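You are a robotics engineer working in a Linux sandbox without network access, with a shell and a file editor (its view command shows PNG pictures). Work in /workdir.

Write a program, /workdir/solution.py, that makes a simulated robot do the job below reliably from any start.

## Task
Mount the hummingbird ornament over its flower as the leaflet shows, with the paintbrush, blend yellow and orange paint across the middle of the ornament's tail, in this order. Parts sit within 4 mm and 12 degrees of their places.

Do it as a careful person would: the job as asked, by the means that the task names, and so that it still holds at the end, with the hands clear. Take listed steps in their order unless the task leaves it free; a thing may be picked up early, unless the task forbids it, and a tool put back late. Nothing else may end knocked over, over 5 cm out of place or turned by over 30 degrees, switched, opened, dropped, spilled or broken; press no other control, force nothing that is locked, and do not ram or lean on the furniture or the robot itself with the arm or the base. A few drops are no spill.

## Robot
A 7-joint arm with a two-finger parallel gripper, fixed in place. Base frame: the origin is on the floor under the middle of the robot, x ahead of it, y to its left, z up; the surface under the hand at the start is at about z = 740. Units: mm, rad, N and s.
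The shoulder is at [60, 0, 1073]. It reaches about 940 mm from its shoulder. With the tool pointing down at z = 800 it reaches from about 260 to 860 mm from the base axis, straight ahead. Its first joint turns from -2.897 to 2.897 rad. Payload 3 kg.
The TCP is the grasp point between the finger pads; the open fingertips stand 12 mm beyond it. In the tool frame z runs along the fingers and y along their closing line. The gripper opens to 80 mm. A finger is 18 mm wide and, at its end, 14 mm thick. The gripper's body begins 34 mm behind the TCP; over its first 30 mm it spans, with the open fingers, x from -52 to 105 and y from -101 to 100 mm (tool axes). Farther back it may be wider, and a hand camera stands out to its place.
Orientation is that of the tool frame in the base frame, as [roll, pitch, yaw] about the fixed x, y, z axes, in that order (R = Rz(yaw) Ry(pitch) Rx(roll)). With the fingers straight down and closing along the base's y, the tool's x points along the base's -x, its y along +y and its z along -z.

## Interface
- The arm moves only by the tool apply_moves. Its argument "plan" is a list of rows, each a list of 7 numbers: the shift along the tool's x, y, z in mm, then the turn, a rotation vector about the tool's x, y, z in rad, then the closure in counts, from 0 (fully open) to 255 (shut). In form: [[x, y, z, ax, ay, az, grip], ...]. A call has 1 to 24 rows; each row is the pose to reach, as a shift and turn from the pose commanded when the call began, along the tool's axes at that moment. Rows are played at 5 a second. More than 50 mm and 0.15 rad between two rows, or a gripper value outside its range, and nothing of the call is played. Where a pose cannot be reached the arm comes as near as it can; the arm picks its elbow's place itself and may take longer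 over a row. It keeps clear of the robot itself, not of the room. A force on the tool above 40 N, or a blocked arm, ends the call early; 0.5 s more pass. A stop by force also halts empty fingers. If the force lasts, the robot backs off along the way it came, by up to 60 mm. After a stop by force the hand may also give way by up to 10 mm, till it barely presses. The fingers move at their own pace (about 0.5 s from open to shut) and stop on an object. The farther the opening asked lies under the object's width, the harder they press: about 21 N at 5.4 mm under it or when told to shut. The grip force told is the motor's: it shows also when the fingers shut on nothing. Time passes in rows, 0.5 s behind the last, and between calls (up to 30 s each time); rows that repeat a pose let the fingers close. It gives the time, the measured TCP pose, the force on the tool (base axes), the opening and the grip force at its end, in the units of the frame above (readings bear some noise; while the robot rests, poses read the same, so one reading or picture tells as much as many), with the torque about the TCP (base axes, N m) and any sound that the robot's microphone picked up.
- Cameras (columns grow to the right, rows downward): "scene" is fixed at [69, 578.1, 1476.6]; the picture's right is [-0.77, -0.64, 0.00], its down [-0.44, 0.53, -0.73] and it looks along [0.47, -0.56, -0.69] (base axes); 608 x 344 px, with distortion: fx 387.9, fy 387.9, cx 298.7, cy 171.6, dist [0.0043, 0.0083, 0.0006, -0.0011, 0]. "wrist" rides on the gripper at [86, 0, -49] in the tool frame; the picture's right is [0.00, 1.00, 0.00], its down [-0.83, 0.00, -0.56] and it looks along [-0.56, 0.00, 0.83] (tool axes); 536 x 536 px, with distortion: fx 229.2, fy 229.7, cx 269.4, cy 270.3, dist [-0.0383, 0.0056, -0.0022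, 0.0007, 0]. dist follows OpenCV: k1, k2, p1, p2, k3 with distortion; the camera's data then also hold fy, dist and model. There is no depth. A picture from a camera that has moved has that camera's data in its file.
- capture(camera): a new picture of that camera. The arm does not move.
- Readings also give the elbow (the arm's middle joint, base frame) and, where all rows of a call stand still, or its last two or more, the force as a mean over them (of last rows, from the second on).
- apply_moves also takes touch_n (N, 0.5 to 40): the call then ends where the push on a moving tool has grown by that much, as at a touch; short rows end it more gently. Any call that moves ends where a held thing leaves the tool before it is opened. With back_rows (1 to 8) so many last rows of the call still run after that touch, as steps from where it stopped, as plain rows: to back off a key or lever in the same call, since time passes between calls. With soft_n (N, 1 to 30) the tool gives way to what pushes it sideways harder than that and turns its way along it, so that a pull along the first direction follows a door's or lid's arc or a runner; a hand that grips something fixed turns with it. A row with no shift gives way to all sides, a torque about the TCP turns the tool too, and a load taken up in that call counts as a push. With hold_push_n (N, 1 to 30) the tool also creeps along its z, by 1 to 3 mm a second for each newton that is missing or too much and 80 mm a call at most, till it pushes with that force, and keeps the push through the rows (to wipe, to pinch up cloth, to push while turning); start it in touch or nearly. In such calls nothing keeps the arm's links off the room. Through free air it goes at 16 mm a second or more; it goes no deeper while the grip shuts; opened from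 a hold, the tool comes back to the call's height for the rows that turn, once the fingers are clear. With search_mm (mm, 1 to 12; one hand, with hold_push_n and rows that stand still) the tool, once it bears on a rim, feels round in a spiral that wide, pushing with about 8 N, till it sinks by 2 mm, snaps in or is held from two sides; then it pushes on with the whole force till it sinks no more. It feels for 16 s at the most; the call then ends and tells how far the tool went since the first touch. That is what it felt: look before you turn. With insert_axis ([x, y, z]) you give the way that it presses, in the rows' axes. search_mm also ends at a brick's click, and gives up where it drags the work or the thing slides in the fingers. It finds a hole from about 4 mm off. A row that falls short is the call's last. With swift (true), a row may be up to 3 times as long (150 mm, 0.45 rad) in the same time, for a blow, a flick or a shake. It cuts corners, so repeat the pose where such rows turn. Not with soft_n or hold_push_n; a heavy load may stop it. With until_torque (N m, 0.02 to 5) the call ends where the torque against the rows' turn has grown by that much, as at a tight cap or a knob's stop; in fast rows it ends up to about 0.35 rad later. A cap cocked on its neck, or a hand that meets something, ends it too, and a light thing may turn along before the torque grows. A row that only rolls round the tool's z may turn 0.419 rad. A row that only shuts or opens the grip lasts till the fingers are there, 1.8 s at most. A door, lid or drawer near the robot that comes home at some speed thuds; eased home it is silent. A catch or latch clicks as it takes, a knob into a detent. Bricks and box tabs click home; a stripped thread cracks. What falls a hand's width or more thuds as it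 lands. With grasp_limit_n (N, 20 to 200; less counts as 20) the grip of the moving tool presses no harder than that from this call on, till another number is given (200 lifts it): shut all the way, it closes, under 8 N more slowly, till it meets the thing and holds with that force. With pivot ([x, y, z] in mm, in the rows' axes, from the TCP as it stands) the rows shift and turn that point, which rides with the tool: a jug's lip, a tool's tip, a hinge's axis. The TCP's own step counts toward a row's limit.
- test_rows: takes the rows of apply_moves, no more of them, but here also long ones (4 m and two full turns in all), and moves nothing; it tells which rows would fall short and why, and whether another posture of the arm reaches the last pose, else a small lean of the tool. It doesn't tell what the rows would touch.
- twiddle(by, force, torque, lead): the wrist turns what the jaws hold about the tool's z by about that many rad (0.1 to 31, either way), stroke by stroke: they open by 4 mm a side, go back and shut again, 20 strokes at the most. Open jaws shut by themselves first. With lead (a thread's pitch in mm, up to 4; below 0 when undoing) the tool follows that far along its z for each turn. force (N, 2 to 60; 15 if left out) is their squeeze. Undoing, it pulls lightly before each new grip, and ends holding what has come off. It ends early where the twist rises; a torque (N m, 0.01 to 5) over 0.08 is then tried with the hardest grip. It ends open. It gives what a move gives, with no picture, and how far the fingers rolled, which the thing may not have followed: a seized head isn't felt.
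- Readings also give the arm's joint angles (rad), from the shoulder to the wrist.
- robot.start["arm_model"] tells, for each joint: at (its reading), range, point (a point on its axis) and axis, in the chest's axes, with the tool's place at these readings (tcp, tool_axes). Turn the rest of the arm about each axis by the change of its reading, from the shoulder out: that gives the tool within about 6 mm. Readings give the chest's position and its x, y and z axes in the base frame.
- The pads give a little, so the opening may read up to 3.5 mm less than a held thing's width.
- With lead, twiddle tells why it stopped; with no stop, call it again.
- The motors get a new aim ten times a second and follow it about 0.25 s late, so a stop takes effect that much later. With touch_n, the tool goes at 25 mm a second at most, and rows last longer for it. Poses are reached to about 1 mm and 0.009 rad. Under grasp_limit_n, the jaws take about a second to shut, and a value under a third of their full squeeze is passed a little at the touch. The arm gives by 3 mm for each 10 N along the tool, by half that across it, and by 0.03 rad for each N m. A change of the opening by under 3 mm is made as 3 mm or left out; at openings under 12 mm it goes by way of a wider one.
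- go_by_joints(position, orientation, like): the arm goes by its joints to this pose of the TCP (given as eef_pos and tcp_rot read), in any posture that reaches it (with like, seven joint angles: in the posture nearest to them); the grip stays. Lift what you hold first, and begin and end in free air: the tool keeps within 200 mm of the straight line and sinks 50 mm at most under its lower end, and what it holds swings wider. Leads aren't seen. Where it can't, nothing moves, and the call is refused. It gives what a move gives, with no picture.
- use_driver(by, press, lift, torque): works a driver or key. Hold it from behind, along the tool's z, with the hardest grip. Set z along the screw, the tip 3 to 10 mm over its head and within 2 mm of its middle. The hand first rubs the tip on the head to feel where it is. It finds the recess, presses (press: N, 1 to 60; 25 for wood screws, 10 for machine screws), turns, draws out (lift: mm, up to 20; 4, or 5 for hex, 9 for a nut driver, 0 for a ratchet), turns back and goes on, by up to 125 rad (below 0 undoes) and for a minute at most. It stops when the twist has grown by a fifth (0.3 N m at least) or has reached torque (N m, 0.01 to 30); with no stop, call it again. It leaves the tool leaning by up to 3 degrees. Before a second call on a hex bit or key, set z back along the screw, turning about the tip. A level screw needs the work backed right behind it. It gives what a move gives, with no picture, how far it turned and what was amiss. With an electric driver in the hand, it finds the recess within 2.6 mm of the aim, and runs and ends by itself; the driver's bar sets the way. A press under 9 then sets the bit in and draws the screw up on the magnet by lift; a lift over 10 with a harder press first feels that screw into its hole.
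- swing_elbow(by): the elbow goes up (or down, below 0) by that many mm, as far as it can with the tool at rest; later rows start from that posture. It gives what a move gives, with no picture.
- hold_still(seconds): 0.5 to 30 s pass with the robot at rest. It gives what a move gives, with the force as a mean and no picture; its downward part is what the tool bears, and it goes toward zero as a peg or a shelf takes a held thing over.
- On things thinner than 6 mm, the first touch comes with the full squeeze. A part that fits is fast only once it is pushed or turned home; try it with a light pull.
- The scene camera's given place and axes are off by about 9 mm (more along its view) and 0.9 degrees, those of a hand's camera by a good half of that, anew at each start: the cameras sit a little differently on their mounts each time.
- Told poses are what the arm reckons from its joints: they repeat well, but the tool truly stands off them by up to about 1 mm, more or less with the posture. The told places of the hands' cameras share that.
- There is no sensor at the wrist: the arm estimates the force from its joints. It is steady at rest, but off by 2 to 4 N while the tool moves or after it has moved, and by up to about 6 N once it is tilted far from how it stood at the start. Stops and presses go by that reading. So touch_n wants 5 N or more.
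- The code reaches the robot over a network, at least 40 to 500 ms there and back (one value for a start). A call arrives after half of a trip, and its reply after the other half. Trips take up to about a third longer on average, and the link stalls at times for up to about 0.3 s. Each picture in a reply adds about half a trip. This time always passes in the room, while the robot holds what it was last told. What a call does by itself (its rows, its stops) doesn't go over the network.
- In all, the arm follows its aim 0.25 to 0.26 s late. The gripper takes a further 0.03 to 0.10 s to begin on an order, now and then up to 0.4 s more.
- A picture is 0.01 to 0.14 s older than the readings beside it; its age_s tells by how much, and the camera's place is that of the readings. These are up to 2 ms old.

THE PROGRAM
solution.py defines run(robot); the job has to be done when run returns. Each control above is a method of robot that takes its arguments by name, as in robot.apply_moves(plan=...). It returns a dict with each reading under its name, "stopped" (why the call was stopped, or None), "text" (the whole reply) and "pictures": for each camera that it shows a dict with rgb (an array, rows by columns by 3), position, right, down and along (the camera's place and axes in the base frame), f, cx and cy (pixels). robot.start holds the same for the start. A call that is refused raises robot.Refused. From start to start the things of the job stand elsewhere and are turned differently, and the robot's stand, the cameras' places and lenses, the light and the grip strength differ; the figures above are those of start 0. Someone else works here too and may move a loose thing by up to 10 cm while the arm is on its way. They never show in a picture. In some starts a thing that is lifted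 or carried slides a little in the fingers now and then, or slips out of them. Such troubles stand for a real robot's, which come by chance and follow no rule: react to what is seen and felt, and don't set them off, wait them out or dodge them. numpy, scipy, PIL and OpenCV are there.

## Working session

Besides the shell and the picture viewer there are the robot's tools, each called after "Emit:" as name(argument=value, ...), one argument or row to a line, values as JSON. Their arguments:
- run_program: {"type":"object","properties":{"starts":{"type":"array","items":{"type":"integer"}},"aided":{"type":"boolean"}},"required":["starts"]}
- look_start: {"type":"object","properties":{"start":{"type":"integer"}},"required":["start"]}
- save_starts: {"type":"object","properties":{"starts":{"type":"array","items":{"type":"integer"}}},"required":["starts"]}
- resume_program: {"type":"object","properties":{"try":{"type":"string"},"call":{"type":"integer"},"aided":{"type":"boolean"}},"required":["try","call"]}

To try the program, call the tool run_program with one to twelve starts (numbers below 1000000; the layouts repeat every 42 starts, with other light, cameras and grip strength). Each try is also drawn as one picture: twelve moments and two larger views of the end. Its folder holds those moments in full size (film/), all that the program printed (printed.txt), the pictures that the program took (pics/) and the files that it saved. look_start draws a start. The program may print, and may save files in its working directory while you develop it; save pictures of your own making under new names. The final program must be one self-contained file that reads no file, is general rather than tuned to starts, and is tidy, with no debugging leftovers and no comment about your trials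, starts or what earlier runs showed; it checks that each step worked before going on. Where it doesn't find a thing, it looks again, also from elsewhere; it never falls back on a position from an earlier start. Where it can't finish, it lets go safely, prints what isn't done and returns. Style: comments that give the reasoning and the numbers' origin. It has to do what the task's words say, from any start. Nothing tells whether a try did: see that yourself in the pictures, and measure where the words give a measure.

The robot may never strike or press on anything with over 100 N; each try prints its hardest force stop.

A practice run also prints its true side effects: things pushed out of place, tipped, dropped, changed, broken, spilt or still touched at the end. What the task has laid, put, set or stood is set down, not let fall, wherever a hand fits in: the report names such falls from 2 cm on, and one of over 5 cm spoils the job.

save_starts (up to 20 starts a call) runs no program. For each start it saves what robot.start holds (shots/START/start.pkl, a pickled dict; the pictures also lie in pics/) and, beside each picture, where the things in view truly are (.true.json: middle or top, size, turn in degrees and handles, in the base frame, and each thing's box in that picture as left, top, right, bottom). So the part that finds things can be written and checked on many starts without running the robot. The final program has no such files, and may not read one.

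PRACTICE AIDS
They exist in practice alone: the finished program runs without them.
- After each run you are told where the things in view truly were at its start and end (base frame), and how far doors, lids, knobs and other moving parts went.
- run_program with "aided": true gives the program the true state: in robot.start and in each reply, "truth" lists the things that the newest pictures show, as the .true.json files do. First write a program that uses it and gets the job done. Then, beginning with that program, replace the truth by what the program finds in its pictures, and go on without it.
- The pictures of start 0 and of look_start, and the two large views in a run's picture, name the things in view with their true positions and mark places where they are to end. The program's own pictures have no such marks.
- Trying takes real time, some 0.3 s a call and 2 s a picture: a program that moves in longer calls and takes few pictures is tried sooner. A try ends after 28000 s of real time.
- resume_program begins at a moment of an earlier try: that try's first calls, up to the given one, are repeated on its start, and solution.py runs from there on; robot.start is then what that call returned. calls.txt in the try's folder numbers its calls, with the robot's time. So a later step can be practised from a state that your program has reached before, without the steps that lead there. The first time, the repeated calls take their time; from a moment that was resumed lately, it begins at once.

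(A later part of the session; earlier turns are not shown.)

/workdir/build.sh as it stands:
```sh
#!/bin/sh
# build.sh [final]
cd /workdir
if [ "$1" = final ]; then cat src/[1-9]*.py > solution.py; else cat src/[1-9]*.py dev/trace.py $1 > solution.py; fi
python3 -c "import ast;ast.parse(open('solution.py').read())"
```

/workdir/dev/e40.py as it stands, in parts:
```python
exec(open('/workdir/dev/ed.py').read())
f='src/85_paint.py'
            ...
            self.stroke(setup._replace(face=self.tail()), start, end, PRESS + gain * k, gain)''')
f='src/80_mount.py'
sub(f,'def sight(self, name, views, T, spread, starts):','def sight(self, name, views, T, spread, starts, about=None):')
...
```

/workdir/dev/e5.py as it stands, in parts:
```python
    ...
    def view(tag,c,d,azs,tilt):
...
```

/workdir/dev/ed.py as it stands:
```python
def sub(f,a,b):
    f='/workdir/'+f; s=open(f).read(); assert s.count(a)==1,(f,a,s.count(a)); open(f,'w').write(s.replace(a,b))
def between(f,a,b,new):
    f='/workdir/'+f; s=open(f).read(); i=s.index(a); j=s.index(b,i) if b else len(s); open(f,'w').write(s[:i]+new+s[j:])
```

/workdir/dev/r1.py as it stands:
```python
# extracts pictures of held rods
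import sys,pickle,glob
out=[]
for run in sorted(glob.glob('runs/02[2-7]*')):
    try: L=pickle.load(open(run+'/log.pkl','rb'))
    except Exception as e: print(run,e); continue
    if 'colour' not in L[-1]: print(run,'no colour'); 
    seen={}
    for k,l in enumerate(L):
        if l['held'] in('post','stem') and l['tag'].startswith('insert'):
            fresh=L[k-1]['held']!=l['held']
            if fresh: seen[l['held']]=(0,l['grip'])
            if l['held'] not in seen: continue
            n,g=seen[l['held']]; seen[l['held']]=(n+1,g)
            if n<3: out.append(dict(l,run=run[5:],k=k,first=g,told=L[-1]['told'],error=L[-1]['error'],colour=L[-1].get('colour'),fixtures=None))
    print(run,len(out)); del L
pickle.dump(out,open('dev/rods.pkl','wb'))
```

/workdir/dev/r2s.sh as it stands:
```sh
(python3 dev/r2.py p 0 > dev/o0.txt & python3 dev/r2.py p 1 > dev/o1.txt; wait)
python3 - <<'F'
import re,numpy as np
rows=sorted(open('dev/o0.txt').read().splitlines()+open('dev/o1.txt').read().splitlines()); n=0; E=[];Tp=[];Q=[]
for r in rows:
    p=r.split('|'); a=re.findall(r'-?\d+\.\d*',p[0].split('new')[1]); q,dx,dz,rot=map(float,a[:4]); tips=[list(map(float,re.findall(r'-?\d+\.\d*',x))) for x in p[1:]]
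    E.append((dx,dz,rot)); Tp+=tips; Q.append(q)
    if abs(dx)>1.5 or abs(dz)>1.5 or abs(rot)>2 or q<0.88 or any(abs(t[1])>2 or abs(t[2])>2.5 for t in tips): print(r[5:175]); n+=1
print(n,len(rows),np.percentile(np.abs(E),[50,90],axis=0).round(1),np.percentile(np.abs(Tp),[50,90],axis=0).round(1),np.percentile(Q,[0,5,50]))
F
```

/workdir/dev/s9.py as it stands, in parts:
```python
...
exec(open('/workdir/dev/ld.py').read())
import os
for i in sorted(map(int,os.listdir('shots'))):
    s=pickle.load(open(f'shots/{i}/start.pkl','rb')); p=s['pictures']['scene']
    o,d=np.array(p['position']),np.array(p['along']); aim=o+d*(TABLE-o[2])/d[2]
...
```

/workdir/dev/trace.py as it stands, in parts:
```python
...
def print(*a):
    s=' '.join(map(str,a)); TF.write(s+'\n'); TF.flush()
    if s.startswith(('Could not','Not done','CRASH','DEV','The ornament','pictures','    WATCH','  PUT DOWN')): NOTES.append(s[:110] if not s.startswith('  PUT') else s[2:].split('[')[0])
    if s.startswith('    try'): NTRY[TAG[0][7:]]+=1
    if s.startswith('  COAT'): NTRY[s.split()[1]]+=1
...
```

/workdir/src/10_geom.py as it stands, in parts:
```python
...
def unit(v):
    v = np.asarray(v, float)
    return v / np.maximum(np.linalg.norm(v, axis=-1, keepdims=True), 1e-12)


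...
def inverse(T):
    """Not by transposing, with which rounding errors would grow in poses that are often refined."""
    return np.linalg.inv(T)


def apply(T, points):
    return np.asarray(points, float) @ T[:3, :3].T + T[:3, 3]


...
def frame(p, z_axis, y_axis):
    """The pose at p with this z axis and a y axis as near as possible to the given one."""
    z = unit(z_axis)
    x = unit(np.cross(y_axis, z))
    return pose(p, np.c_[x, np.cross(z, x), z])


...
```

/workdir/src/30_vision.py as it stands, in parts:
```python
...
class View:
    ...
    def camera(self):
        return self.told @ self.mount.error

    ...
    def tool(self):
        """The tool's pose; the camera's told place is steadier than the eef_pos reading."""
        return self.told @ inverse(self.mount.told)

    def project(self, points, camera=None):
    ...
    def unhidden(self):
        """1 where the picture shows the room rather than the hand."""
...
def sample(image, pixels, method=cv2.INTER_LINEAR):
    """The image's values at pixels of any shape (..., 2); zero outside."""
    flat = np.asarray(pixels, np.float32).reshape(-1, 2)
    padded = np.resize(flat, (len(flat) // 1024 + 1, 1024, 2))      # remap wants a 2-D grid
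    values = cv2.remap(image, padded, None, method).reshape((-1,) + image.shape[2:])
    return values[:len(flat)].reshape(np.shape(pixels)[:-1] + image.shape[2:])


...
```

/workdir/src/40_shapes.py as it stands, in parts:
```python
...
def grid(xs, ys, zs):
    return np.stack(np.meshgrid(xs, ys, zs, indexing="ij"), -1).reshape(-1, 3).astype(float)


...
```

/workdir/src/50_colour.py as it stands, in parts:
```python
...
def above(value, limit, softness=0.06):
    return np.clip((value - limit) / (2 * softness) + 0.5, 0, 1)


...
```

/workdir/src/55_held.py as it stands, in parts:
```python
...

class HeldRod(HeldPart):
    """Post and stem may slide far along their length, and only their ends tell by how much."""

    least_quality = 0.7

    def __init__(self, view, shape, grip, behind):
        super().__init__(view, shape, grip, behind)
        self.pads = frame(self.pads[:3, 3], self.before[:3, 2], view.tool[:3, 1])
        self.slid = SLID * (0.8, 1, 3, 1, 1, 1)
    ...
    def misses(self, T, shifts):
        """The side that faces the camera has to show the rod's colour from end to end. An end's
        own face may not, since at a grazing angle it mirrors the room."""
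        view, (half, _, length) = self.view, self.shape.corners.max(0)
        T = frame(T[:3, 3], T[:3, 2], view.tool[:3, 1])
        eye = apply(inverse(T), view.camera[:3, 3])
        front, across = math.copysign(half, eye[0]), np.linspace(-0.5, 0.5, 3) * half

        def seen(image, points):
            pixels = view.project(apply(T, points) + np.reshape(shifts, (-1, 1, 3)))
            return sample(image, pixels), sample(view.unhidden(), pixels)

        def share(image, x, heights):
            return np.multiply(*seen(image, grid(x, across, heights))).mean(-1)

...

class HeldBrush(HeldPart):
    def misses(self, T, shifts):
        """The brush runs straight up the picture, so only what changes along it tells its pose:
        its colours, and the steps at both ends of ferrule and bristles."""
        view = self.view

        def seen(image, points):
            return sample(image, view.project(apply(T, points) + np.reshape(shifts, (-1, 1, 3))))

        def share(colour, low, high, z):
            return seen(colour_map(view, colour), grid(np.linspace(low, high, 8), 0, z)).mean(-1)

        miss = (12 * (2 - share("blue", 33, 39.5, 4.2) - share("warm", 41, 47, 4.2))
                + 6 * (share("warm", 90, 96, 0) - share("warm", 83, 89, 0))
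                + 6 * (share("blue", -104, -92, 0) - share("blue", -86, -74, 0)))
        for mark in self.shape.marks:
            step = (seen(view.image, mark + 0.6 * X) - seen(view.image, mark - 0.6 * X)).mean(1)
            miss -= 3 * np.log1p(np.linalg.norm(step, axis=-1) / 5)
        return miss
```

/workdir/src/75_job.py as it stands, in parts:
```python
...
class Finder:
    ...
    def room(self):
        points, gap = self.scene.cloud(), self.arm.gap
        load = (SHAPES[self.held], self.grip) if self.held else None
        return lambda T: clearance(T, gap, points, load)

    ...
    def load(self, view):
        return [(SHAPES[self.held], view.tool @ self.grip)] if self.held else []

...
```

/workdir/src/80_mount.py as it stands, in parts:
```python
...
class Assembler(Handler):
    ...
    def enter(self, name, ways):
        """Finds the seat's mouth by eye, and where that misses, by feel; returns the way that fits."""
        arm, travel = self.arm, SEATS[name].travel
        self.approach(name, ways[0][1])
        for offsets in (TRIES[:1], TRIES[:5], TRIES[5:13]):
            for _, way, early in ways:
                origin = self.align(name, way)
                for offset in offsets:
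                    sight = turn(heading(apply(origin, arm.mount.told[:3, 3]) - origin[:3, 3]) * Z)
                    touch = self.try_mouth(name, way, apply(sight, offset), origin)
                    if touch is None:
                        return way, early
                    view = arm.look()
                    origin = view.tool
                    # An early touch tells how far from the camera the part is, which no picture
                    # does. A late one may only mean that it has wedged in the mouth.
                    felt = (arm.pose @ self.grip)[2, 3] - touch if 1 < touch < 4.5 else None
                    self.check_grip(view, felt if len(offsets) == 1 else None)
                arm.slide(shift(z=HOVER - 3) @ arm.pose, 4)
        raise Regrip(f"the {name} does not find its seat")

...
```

View /workdir/dev/a.png

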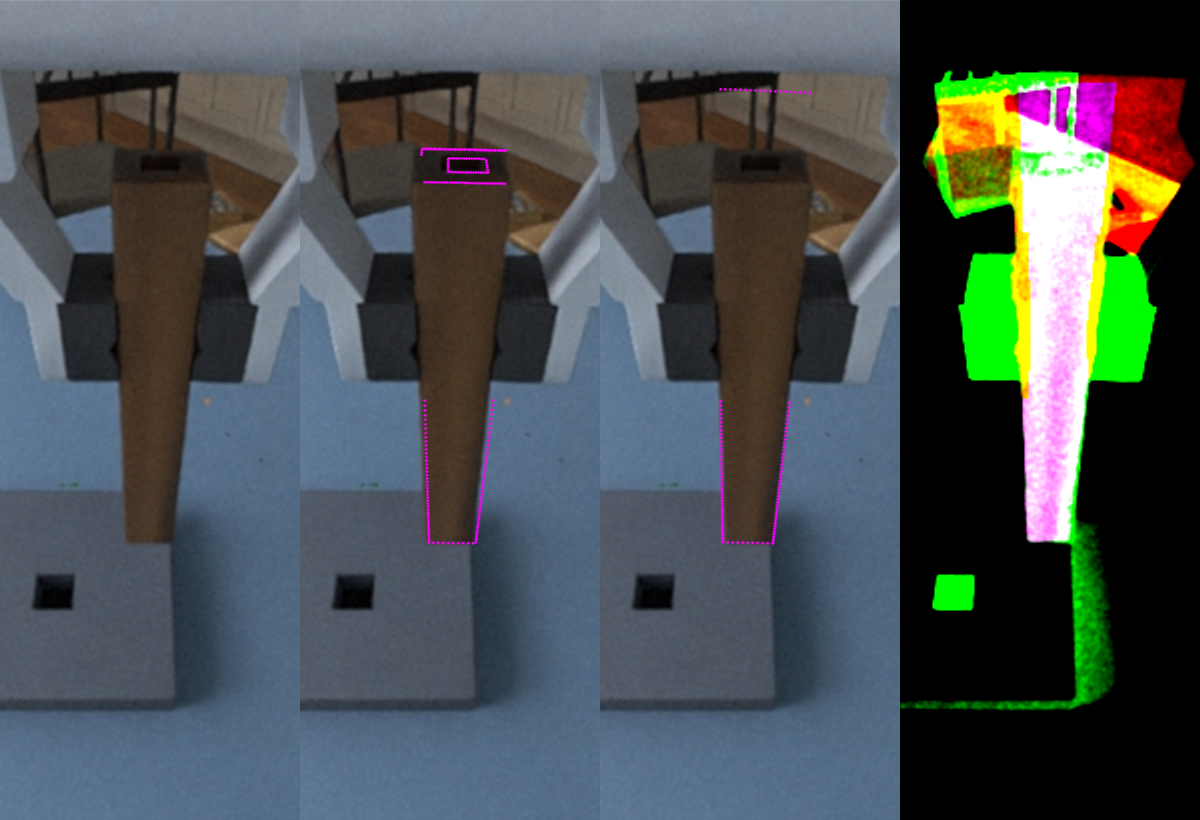

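```bash
cd /workdir; sed -i "s#runs/02\[2-7\]\*#runs/02[2-8]*#" dev/r1.py; cp dev/rods.pkl dev/rods_old.pkl; python3 - <<'E'
import pickle,glob
out=pickle.load(open('dev/rods_old.pkl','rb')); print(len(out))
for run in sorted(glob.glob('runs/028*')):
    L=pickle.load(open(run+'/log.pkl','rb')); seen={}
    for k,l in enumerate(L):
        if l['held'] in('post','stem') and l['tag'].startswith('insert'):
            if L[k-1]['held']!=l['held']: seen[l['held']]=(0,l['grip'])
            if l['held'] not in seen: continue
            n,g=seen[l['held']]; seen[l['held']]=(n+1,g)
            if n<2: out.append(dict(l,run=run[5:],k=k,first=g,told=L[-1]['told'],error=L[-1]['error'],colour=L[-1].get('colour'),fixtures=None))
    del L
print(len(out)); pickle.dump(out,open('dev/rods.pkl','wb'))
E
time sh dev/r2s.sh
```

```text
96
126
tart30 58 post prior[-1.4 -0.8] new q0.97  -0.1  0.0 -0.2 e[-1.6 -0.7] tilt 0/179 |   8 q0.95 tip  1.7 -3.4  3.7 |  16 q0.95 tip  1.8 -3.6  3.9
tart17 17 post prior[-0.7  1.6] new q0.95  -1.7 -0.6  0.0 e[-2.5  0.9] tilt 0/1 |  14 q0.95 tip -0.0  0.0  0.0 |   4 q0.95 tip -0.1  0.0  0.0
tart17 26 stem prior[-0.5 -0.1] new q0.87  -0.1  0.0  0.0 e[-0.6 -0.1] tilt 0/0 |  13 q0.99 tip -2.6  2.1  1.6 |   5 q0.98 tip -2.3  2.0  1.5
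tart17 27 stem prior[0.7 0.1] new q0.89  -0.1  0.1  0.1 e[0.6 0.1] tilt 0/0 |  13 q0.98 tip -2.6  2.1  1.6 |   5 q0.99 tip -2.3  2.0  1.5
tart6 27 stem prior[ 0.2 -0.3] new q0.97  -0.3 -0.2  0.5 e[ 0.  -0.5] tilt 0/0 |  13 q0.89 tip  3.5 -3.9  2.6 |  -3 q0.97 tip -0.7  0.7  0.6
tart44 28 stem prior[-0.7 -0.1] new q1.00  -0.5 -0.5  0.3 e[-1.2 -0.6] tilt 1/1 |  11 q1.00 tip -2.1  2.5  3.7 |   2 q1.00 tip -0.5  0.4  1.1
tart59 28 stem prior[-0.6 -1.4] new q0.96   0.3  1.2 -0.4 e[-0.4 -0.3] tilt 0/0 |  -6 q1.00 tip -1.5  1.4  0.8 |  -5 q0.99 tip -3.2  2.6  1.2
tart56 20 post prior[ 0.5 -0. ] new q0.95  -1.7 -2.4  3.5 e[ 0.2 -2.7] tilt 5/2 |  -0 q0.96 tip  1.0 -1.3  2.3 |   2 q0.96 tip -0.0  0.0 -0.1
tart73 17 post prior[0.7 0.3] new q0.99  -0.2 -0.3 -0.2 e[0.4 0. ] tilt 0/1 |  -8 q0.99 tip  0.0 -0.0  0.1 |  14 q0.86 tip  5.2 -7.8 11.4
tart75 30 stem prior[  3.7 -18.7] new q0.97  -3.3 18.4 -1.5 e[ 0.1 -0.4] tilt 2/0 |  -5 q0.97 tip -0.3  0.3  0.2 |  -3 q0.97 tip -0.3  0.4  0.2
tart75 31 stem prior[  4.1 -19.1] new q0.99  -3.4 18.6 -0.5 e[ 0.5 -0.6] tilt 12/11 |  17 q1.00 tip  0.7 -0.8 -0.6 |   9 q0.98 tip -1.4  1.6  1.1
tart75 32 stem prior[  3.3 -19.1] new q0.99  -3.1 18.5 -0.3 e[ 0.2 -0.6] tilt 12/11 |  17 q0.98 tip  0.8 -0.9 -0.5 |   9 q0.99 tip -1.3  1.5  1.1
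tart78 16 post prior[-1.8 -0.4] new q0.91  -0.1 -0.5  1.2 e[-1.5 -0.9] tilt 3/2 |  -7 q0.85 tip -1.5  2.8 -2.5 |  -6 q0.90 tip  0.0 -0.2 -0.4
tart78 30 stem prior[-0.2 -0.4] new q0.88  -0.1  0.0  0.6 e[-0.2 -0.3] tilt 0/1 |  -7 q1.00 tip  4.7  1.0  3.8 |  -4 q0.96 tip -1.2  1.5  1.2
tart95 17 post prior[-1.5  1.7] new q0.84  -0.7  0.2  0.9 e[-1.8  1.8] tilt 3/2 |  16 q0.97 tip  0.2 -0.6  1.1 |  -5 q0.88 tip -0.3  1.1  4.1
tart95 18 post prior[-1.6  1.3] new q0.85  -0.7  0.2  0.9 e[-1.9  1.4] tilt 3/2 |   8 q0.98 tip  0.3 -0.6  1.1 |  13 q0.97 tip  0.3 -0.6  1.1
tart165 16 post prior[-0.6 -0.3] new q0.86  -2.1 -6.8  6.0 e[-0.3 -7.3] tilt 6/0 |  -1 q0.86 tip  0.1 -0.0  0.8 |  -1 q0.81 tip -1.4  1.2 -2.5
tart165 17 post prior[-1.3  0.7] new q0.87  -1.2 -2.1  2.2 e[-1.7 -1.4] tilt 4/6 |  -1 q0.87 tip  0.0 -0.0 -0.0 |  -1 q0.81 tip -0.6  1.4 -1.1
tart165 43 post prior[ 0.5 -0.6] new q0.99  -0.3  0.4 -0.3 e[ 0.1 -0.2] tilt 1/0 |  11 q0.84 tip  5.4 -8.4  9.3 |  14 q0.83 tip  5.3 -8.3  8.4
tart165 44 post prior[ 0.  -0.1] new q0.98  -0.3  0.4 -0.3 e[-0.4  0.2] tilt 0/1 |  11 q0.99 tip  0.1  0.0  1.3 |  14 q0.96 tip  2.1 -3.3  3.8
tart66 15 post prior[-1.  -0.1] new q0.99   0.2  0.3 -0.1 e[-0.8  0.1] tilt 0/0 |  -2 q0.99 tip  0.0 -0.0 -0.0 |  16 q0.93 tip  5.5 -7.8  6.6
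tart75 17 post prior[1.4 0.5] new q0.82  -1.7 -6.1  4.3 e[ 1.4 -5.7] tilt 4/0 |  14 q0.93 tip -5.0  6.6 -4.3 |  13 q0.94 tip -4.8  6.3 -4.7
tart75 25 stem prior[-0.9 -8.3] new q0.97  -3.0 10.5  0.6 e[-3.8  2.2] tilt 1/1 |  -4 q1.00 tip -0.6  0.6  0.6 |   8 q0.99 tip -0.1  0.1  0.1
tart75 26 stem prior[-0.7 -8.9] new q0.97  -2.9 10.5  0.6 e[-3.5  1.6] tilt 0/1 |  -4 q0.98 tip -0.6  0.6  0.6 |   8 q0.98 tip -0.1  0.2  0.2
tart95 24 stem prior[ 1.1 -0.1] new q0.99  -0.4  0.6 -0.8 e[0.5 0.5] tilt 1/0 |  10 q0.97 tip  2.3 -3.1 -0.4 |  17 q0.97 tip  2.2 -3.1 -0.3
tart95 25 stem prior[1.5 0.4] new q1.00  -0.4  0.6 -0.9 e[0.9 1. ] tilt 0/1 |  10 q0.85 tip  2.8 -3.7 -1.4 |  17 q1.00 tip -0.3  0.1 -0.0
26 126 [[0.3 0.3 0.5]
 [1.2 1.1 1.1]] [[1.  0.3 0.2 0.6]
 [1.  1.5 1.6 2.4]] [0.82 0.88 0.97]
real	1m6.768s
user	2m7.346s
sys	0m0.332s
```

```bash
cd /workdir; cat > dev/e41.py <<'E'
exec(open('/workdir/dev/ed.py').read())
f='src/55_held.py'
between(f,'        """The side that faces the camera has to show','class HeldBrush','''        """The side that faces the camera has to show the rod's colour from end to end, without a step.
        An end's own face may not, since at a grazing angle it mirrors the room. That colour beyond
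        an end only counts if it is not also beside it, as with wooden furniture."""
        view, (half, _, length) = self.view, self.shape.corners.max(0)
        T = frame(T[:3, 3], T[:3, 2], view.tool[:3, 1])
        eye = apply(inverse(T), view.camera[:3, 3])
        front, across = math.copysign(half, eye[0]), np.linspace(-0.5, 0.5, 3) * half

        def seen(image, points):
            pixels = view.project(apply(T, points) + np.reshape(shifts, (-1, 1, 3)))
            return sample(image, pixels), sample(view.unhidden(), pixels)

        def share(image, x, heights, y=across):
            return np.multiply(*seen(image, grid(x, y, heights))).mean(-1)

        def step(points, way):
            (a, shown), (b, _) = seen(view.image, points + way), seen(view.image, points - way)
            return np.mean(np.log1p(np.linalg.norm(a - b, axis=-1) / 5) * shown, axis=-1)

        miss = 15 * share(1 - self.hue, front, np.linspace(5, length - 5, 16))
        miss -= 3 * sum(step(grid(front, y, np.linspace(5, length - 5, 12)), 0.6 * Y) for y in (-half, half))
        for end, out in [(0, -1), (length, 1)]:
            facing = out * unit(eye - end * Z)[2]
            outer = -front if facing > 0 else front     # the edge on the silhouette
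            within, beyond = end - out * np.linspace(0.8, 4, 4), end + out * np.linspace(0.8, 4, 4)
            beside = share(self.hue, outer, beyond, (-half - 2, half + 2))
            miss += 12 * share(1 - self.hue, front, within)
            miss += 12 * share(self.only_own, outer, beyond) * (1 - BESIDE * beside)
            miss += 12 * above(facing, 0.4, 0.05) * share(1 - self.own, np.linspace(-0.7, 0.7, 4) * half, end)
            miss -= sum(2 * step(grid(x, across, end), 0.6 * Z) for x in (front, outer))
            colours, shown = seen(view.image, grid(front, 0, end - out * np.arange(1.5, 16, 1.2)))
            steps = np.linalg.norm(np.diff(colours, axis=1), axis=-1) * shown[:, 1:] * shown[:, :-1]
            miss += ROUGH * np.log1p(steps.max(1) / 5)
        return miss


''')
sub(f,'class HeldRod(HeldPart):','import os\nBESIDE,ROUGH=map(float,os.environ.get("BR","0.7,3").split(","))\nclass HeldRod(HeldPart):')
E
python3 dev/e41.py; ./build.sh; grep -n "solution\|src" dev/ld.py | head -3; for br in 0.7,0 0,3 0.7,3 0.7,5; do echo BR $br; BR=$br sh dev/r2s.sh | tail -3 | tr '\n' ' '; echo; grep -h "start165 1[67]\|start75 17" dev/o[01].txt | cut -c1-150; done
```

```text
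4:for f in sorted(glob.glob('/workdir/src/[1-8]*.py')): exec(compile(open(f).read(),f,'exec'))
BR 0.7,0
26 126 [[0.3 0.3 0.5]  [1.2 1.1 1.1]] [[1.  0.3 0.2 0.6]  [1.  1.5 1.6 2.4]] [0.82 0.88 0.97] 
027_start75 17 post prior[0.1 0.3] new q0.97  -0.5  0.0  0.3 e[-0.3  0.3] tilt 0/0 |  17 q0.97 tip -0.3  0.1  0.1 |  -4 q0.97 tip -0.3  0.2  0.1
028_start165 16 post prior[-0.6 -0.3] new q0.86  -2.1 -6.8  6.0 e[-0.3 -7.3] tilt 6/0 |  -1 q0.86 tip  0.1 -0.0  0.8 |  -1 q0.81 tip -1.4  1.2 -2.5
028_start75 17 post prior[1.4 0.5] new q0.82  -1.7 -6.1  4.3 e[ 1.4 -5.7] tilt 4/0 |  14 q0.93 tip -5.0  6.6 -4.3 |  13 q0.94 tip -4.8  6.3 -4.7
028_start165 17 post prior[-1.3  0.7] new q0.87  -1.2 -2.1  2.2 e[-1.7 -1.4] tilt 4/6 |  -1 q0.87 tip  0.0 -0.0 -0.0 |  -1 q0.81 tip -0.6  1.4 -1.1
BR 0,3
19 126 [[0.3 0.3 0.5]  [1.  1.  1. ]] [[1.  0.2 0.2 0.5]  [1.  1.2 1.5 2.4]] [0.84  0.88  0.975] 
027_start75 17 post prior[0.1 0.3] new q0.97  -0.5  0.0  0.3 e[-0.3  0.3] tilt 0/0 |  17 q0.97 tip -0.2  0.1  0.1 |  -4 q0.97 tip -0.3  0.2  0.1
028_start165 16 post prior[-0.6 -0.3] new q0.95  -0.0 -0.0  0.1 e[-0.6 -0.3] tilt 0/0 |  -1 q0.91 tip  4.9 -7.3  5.1 |  -1 q0.92 tip  4.9 -7.3  4.9
028_start75 17 post prior[1.4 0.5] new q0.95  -0.6 -0.1 -0.5 e[0.5 0.4] tilt 1/0 |  14 q0.88 tip  4.9 -6.1  8.0 |  13 q0.93 tip -0.4  0.4  0.5
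028_start165 17 post prior[-1.3  0.7] new q0.93   0.2 -0.2 -0.3 e[-1.3  0.5] tilt 6/6 |  -1 q0.80 tip -1.5  2.3 -2.6 |  -1 q0.84 tip -0.4  0.7 -1.4
BR 0.7,3
19 126 [[0.3 0.3 0.5]  [1.  1.  1. ]] [[1.  0.2 0.2 0.5]  [1.  1.2 1.5 2.4]] [0.84  0.88  0.975] 
027_start75 17 post prior[0.1 0.3] new q0.97  -0.5  0.0  0.3 e[-0.3  0.3] tilt 0/0 |  17 q0.97 tip -0.2  0.1  0.1 |  -4 q0.97 tip -0.3  0.2  0.1
028_start165 16 post prior[-0.6 -0.3] new q0.95  -0.0 -0.0  0.1 e[-0.6 -0.3] tilt 0/0 |  -1 q0.91 tip  4.9 -7.3  5.1 |  -1 q0.92 tip  4.9 -7.3  4.9
028_start75 17 post prior[1.4 0.5] new q0.95  -0.6 -0.1 -0.5 e[0.5 0.4] tilt 1/0 |  14 q0.88 tip  4.9 -6.1  8.0 |  13 q0.93 tip -0.4  0.4  0.5
028_start165 17 post prior[-1.3  0.7] new q0.93   0.2 -0.2 -0.3 e[-1.3  0.5] tilt 6/6 |  -1 q0.80 tip -1.5  2.3 -2.6 |  -1 q0.84 tip -0.4  0.7 -1.4
BR 0.7,5
17 126 [[0.3 0.3 0.5]  [1.2 1.  1. ]] [[1.  0.2 0.2 0.5]  [1.  1.1 1.4 2. ]] [0.84   0.8825 0.98  ] 
027_start75 17 post prior[0.1 0.3] new q0.97  -0.5  0.0  0.3 e[-0.3  0.3] tilt 0/0 |  17 q0.97 tip -0.2  0.1  0.1 |  -4 q0.97 tip -0.3  0.2  0.1
028_start165 16 post prior[-0.6 -0.3] new q0.95  -0.0 -0.0  0.1 e[-0.6 -0.3] tilt 0/0 |  -1 q0.95 tip  0.1 -0.1 -0.1 |  -1 q0.84 tip -0.6  0.5 -1.7
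028_start75 17 post prior[1.4 0.5] new q0.95  -0.6 -0.1 -0.5 e[0.5 0.4] tilt 1/0 |  14 q0.88 tip  4.9 -6.1  8.0 |  13 q0.85 tip -1.1  1.1 -0.9
028_start165 17 post prior[-1.3  0.7] new q0.93   0.2 -0.2 -0.3 e[-1.3  0.5] tilt 6/6 |  -1 q0.94 tip  0.0 -0.5 -0.8 |  -1 q0.84 tip -0.4  0.7 -1.4
```

```bash
cd /workdir; python3 - <<'E'
exec(open('/workdir/dev/ed.py').read())
f='src/55_held.py'
sub(f,"beside = share(self.hue, outer, beyond, (-half - 2, half + 2))","beside = seen(self.hue, grid(outer, (-half - 2, half + 2), beyond))[0].mean(-1)")
sub(f,"def share(image, x, heights, y=across):","def share(image, x, heights):")
sub(f,"grid(x, y, heights))).mean(-1)","grid(x, across, heights))).mean(-1)")
E
for br in 0,5 0.8,5 0.8,8; do echo BR $br; BR=$br sh dev/r2s.sh > dev/o_$br.txt; tail -3 dev/o_$br.txt| tr '\n' ' '; echo; done; cut -c1-150 dev/o_0.8,5.txt
```

```text
BR 0,5
17 126 [[0.3 0.3 0.5]  [1.2 1.  1. ]] [[1.  0.2 0.2 0.5]  [1.  1.1 1.4 2. ]] [0.84   0.8825 0.98  ] 
BR 0.8,5
15 126 [[0.3 0.3 0.5]  [1.2 1.  1. ]] [[1.  0.2 0.2 0.5]  [1.  1.  1.4 2. ]] [0.84   0.8825 0.98  ] 
BR 0.8,8
18 126 [[0.3 0.3 0.5]  [1.3 1.  1.1]] [[1.  0.2 0.2 0.4]  [1.  1.  1.2 1.8]] [0.84 0.88 0.98] 
tart30 58 post prior[-1.4 -0.8] new q0.97  -0.1  0.0 -0.2 e[-1.6 -0.7] tilt 0/179 |   8 q0.95 tip  1.7 -3.4  3.7 |  16 q0.95 tip  1.7 -3.6  3.9
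tart17 17 post prior[-0.7  1.6] new q0.90   1.4 -1.6 -2.9 e[-0.5 -0.2] tilt 3/1 |  14 q0.95 tip  0.4  1.5  2.8 |   4 q0.91 tip  0.4 -0.0  0.1
tart17 26 stem prior[-0.5 -0.1] new q0.87  -0.1  0.0  0.0 e[-0.6 -0.1] tilt 0/0 |  13 q0.99 tip -2.6  2.1  1.6 |   5 q0.98 tip -2.3  2.0  1.5
tart17 27 stem prior[0.7 0.1] new q0.89  -0.1  0.1  0.1 e[0.6 0.1] tilt 0/0 |  13 q0.86 tip -4.6-17.6 -19.2 |   5 q0.99 tip  1.3 -1.2 -0.9
tart44 28 stem prior[-0.7 -0.1] new q1.00  -0.5 -0.5  0.3 e[-1.2 -0.6] tilt 1/1 |  11 q1.00 tip -2.1  2.5  3.7 |   2 q1.00 tip -0.5  0.4  1.1
tart59 18 post prior[-0.8  0.3] new q0.97  -2.0  0.9  1.0 e[-2.4  1.3] tilt 1/0 |  -1 q0.97 tip -0.0 -0.0 -0.0 |   7 q0.98 tip -0.0  0.0  0.0
tart59 28 stem prior[-0.6 -1.4] new q0.99  -2.0  2.4  0.5 e[-2.5  1.1] tilt 1/0 |  -6 q0.99 tip -0.1  0.1  0.0 |  -5 q0.87 tip -3.2  2.5  1.2
tart75 30 stem prior[  3.7 -18.7] new q0.97  -3.3 18.4 -1.5 e[ 0.1 -0.4] tilt 2/0 |  -5 q0.97 tip -0.3  0.3  0.2 |  -3 q0.97 tip -0.3  0.4  0.2
tart75 31 stem prior[  4.1 -19.1] new q0.99  -3.4 18.6 -0.5 e[ 0.5 -0.6] tilt 12/11 |  17 q1.00 tip  0.7 -0.8 -0.6 |   9 q0.98 tip -1.4  1.6  1.1
tart75 32 stem prior[  3.3 -19.1] new q0.99  -3.2 18.6 -0.2 e[ 0.  -0.5] tilt 12/11 |  17 q0.98 tip  0.8 -0.9 -0.6 |   9 q0.99 tip -1.3  1.4  1.0
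tart95 17 post prior[-1.5  1.7] new q0.84  -0.7  0.2  0.9 e[-1.8  1.8] tilt 3/2 |  16 q0.97 tip  0.2 -0.6  1.1 |  -5 q0.97 tip  0.2 -0.6  1.1
tart95 18 post prior[-1.6  1.3] new q0.85  -0.7  0.2  0.9 e[-1.9  1.4] tilt 3/2 |   8 q0.98 tip  0.3 -0.6  1.1 |  13 q0.97 tip  0.3 -0.6  1.1
tart75 25 stem prior[-0.9 -8.3] new q0.97  -3.0 10.5  0.6 e[-3.8  2.2] tilt 1/1 |  -4 q1.00 tip -0.6  0.6  0.5 |   8 q0.99 tip -0.1  0.1  0.1
tart75 26 stem prior[-0.7 -8.9] new q0.97  -2.9 10.5  0.6 e[-3.5  1.6] tilt 0/1 |  -4 q0.98 tip -0.6  0.7  0.7 |   8 q0.98 tip -0.1  0.1  0.1
tart95 16 post prior[-0.9 -0.1] new q0.96  -1.8  0.8 -0.1 e[-2.7  0.7] tilt 0/1 |  -3 q0.95 tip -0.1  0.1  0.1 |   3 q0.96 tip -0.0  0.0  0.0
15 126 [[0.3 0.3 0.5]
 [1.2 1.  1. ]] [[1.  0.2 0.2 0.5]
 [1.  1.  1.4 2. ]] [0.84   0.8825 0.98  ]
```

```bash
cd /workdir; sed -i 's/np.arange(1.5, 16, 1.2)/np.arange(2.5, 17, 1.2)/' src/55_held.py; for br in 0.8,3.5 0.8,5; do echo BR $br; BR=$br sh dev/r2s.sh > dev/o_$br.txt; tail -3 dev/o_$br.txt| tr '\n' ' '; echo; done; cut -c1-150 dev/o_0.8,5.txt | grep -v "tart75 [23]"; cut -c1-150 dev/o_0.8,3.5.txt | grep -v "tart75 [23]"
```

```text
BR 0.8,3.5
18 126 [[0.3 0.3 0.5]  [1.  1.  1. ]] [[1.  0.2 0.2 0.4]  [1.  1.2 1.4 1.9]] [0.84  0.88  0.975] 
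BR 0.8,5
19 126 [[0.3 0.3 0.5]  [1.  1.  1. ]] [[1.  0.2 0.2 0.5]  [1.  1.2 1.5 2. ]] [0.84 0.88 0.98] 
tart30 58 post prior[-1.4 -0.8] new q0.97  -0.1  0.0 -0.2 e[-1.6 -0.7] tilt 0/179 |   8 q0.95 tip  1.7 -3.4  3.7 |  16 q0.95 tip  1.8 -3.6  3.9
tart17 17 post prior[-0.7  1.6] new q0.86   1.7 -1.5 -2.5 e[-0.  -0.1] tilt 3/1 |  14 q0.92 tip  0.3 -0.2 -0.2 |   4 q0.92 tip  0.0 -0.2 -0.2
tart17 26 stem prior[-0.5 -0.1] new q0.87  -0.1  0.0  0.0 e[-0.6 -0.1] tilt 0/0 |  13 q0.99 tip -2.6  2.2  1.6 |   5 q0.99 tip -2.3  2.0  1.5
tart17 27 stem prior[0.7 0.1] new q0.89  -0.1  0.1  0.1 e[0.6 0.1] tilt 0/0 |  13 q0.99 tip -2.6  2.1  1.6 |   5 q0.99 tip -2.3  2.0  1.5
tart44 28 stem prior[-0.7 -0.1] new q1.00  -0.5 -0.5  0.3 e[-1.2 -0.6] tilt 1/1 |  11 q1.00 tip -2.1  2.5  3.7 |   2 q1.00 tip -0.5  0.4  1.1
tart59 18 post prior[-0.8  0.3] new q0.97  -2.0  0.9  1.0 e[-2.4  1.3] tilt 1/0 |  -1 q0.97 tip  0.0 -0.0 -0.0 |   7 q0.98 tip -0.0  0.0  0.0
tart59 27 stem prior[-0.6 -0.1] new q1.00   0.2  1.1 -0.4 e[-0.4  1. ] tilt 0/0 |  -6 q1.00 tip -1.4  1.3  0.7 |  -5 q1.00 tip -3.3  2.5  1.1
tart59 28 stem prior[-0.6 -1.4] new q0.96   0.3  1.2 -0.4 e[-0.4 -0.3] tilt 0/0 |  -6 q0.99 tip -1.5  1.4  0.8 |  -5 q0.99 tip -3.2  2.6  1.2
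tart95 17 post prior[-1.5  1.7] new q0.84  -0.7  0.2  0.9 e[-1.8  1.8] tilt 3/2 |  16 q0.97 tip  0.2 -0.6  1.1 |  -5 q0.88 tip -0.3  1.1  4.1
tart95 18 post prior[-1.6  1.3] new q0.85  -0.7  0.2  0.9 e[-1.9  1.4] tilt 3/2 |   8 q0.98 tip  0.3 -0.6  1.1 |  13 q0.97 tip  0.3 -0.6  1.1
tart165 17 post prior[-1.3  0.7] new q0.93   0.2 -0.2 -0.3 e[-1.3  0.5] tilt 6/6 |  -1 q0.83 tip -2.2  4.1 -2.7 |  -1 q0.84 tip -0.4  0.7 -1.4
tart95 16 post prior[-0.9 -0.1] new q0.96  -1.8  0.8 -0.1 e[-2.6  0.7] tilt 0/1 |  -3 q0.95 tip -0.1  0.1  0.1 |   3 q0.96 tip -0.0  0.0  0.0
tart95 24 stem prior[ 1.1 -0.1] new q0.99  -0.4  0.6 -0.8 e[0.5 0.5] tilt 1/0 |  10 q0.97 tip  2.3 -3.1 -0.4 |  17 q0.97 tip  2.2 -3.1 -0.3
tart95 25 stem prior[1.5 0.4] new q1.00  -0.4  0.6 -0.9 e[0.9 1. ] tilt 0/1 |  10 q0.85 tip  2.8 -3.7 -1.4 |  17 q1.00 tip -0.3  0.1 -0.0
19 126 [[0.3 0.3 0.5]
 [1.  1.  1. ]] [[1.  0.2 0.2 0.5]
 [1.  1.2 1.5 2. ]] [0.84 0.88 0.98]
tart30 58 post prior[-1.4 -0.8] new q0.97  -0.1  0.0 -0.2 e[-1.6 -0.7] tilt 0/179 |   8 q0.95 tip  1.7 -3.4  3.7 |  16 q0.95 tip  1.8 -3.6  3.9
tart17 17 post prior[-0.7  1.6] new q0.86   1.7 -1.5 -2.5 e[-0.  -0.1] tilt 3/1 |  14 q0.92 tip  0.3 -0.2 -0.2 |   4 q0.92 tip  0.0 -0.2 -0.2
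tart17 26 stem prior[-0.5 -0.1] new q0.87  -0.1  0.0  0.0 e[-0.6 -0.1] tilt 0/0 |  13 q0.99 tip -2.6  2.2  1.6 |   5 q0.99 tip -2.3  2.0  1.5
tart17 27 stem prior[0.7 0.1] new q0.89  -0.1  0.1  0.1 e[0.6 0.1] tilt 0/0 |  13 q0.99 tip -2.6  2.1  1.6 |   5 q0.99 tip -2.3  2.0  1.5
tart44 28 stem prior[-0.7 -0.1] new q1.00  -0.5 -0.5  0.3 e[-1.2 -0.6] tilt 1/1 |  11 q1.00 tip -2.1  2.5  3.7 |   2 q1.00 tip -0.5  0.4  1.1
tart59 18 post prior[-0.8  0.3] new q0.97  -2.0  0.9  1.0 e[-2.4  1.3] tilt 1/0 |  -1 q0.97 tip  0.0 -0.0 -0.0 |   7 q0.98 tip -0.0  0.0  0.0
tart59 27 stem prior[-0.6 -0.1] new q1.00   0.2  1.1 -0.4 e[-0.4  1. ] tilt 0/0 |  -6 q1.00 tip -1.4  1.3  0.7 |  -5 q1.00 tip -3.3  2.5  1.1
tart59 28 stem prior[-0.6 -1.4] new q0.96   0.3  1.2 -0.4 e[-0.4 -0.3] tilt 0/0 |  -6 q0.99 tip -1.5  1.4  0.8 |  -5 q0.99 tip -3.2  2.6  1.2
tart95 17 post prior[-1.5  1.7] new q0.84  -0.7  0.2  0.9 e[-1.8  1.8] tilt 3/2 |  16 q0.97 tip  0.2 -0.6  1.1 |  -5 q0.88 tip -0.3  1.1  4.1
tart95 18 post prior[-1.6  1.3] new q0.85  -0.7  0.2  0.9 e[-1.9  1.4] tilt 3/2 |   8 q0.98 tip  0.3 -0.6  1.1 |  13 q0.97 tip  0.3 -0.6  1.1
tart95 16 post prior[-0.9 -0.1] new q0.96  -1.8  0.8 -0.1 e[-2.6  0.7] tilt 0/1 |  -3 q0.95 tip -0.1  0.1  0.1 |   3 q0.96 tip -0.0  0.0  0.0
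tart95 24 stem prior[ 1.1 -0.1] new q0.99  -0.4  0.6 -0.8 e[0.5 0.5] tilt 1/0 |  10 q0.97 tip  2.3 -3.1 -0.4 |  17 q0.97 tip  2.2 -3.1 -0.3
tart95 25 stem prior[1.5 0.4] new q1.00  -0.4  0.6 -0.9 e[0.9 1. ] tilt 0/1 |  10 q0.85 tip  2.8 -3.7 -1.4 |  17 q1.00 tip -0.3  0.1 -0.0
18 126 [[0.3 0.3 0.5]
 [1.  1.  1. ]] [[1.  0.2 0.2 0.4]
 [1.  1.2 1.4 1.9]] [0.84  0.88  0.975]
```

```bash
cd /workdir; python3 - <<'E'
exec(open('/workdir/dev/ed.py').read())
f='src/55_held.py'
sub(f,'import os\nBESIDE,ROUGH=map(float,os.environ.get("BR","0.7,3").split(","))\n','')
sub(f,'BESIDE * beside','0.8 * beside'); sub(f,'ROUGH * np','3.5 * np')
f='src/80_mount.py'
sub(f,'if 1 < touch < 4.5 else None','if touch > 1 else None')
E
./build.sh; rm -rf src_bak29; cp -r src src_bak29
```

```text
(no output)
```

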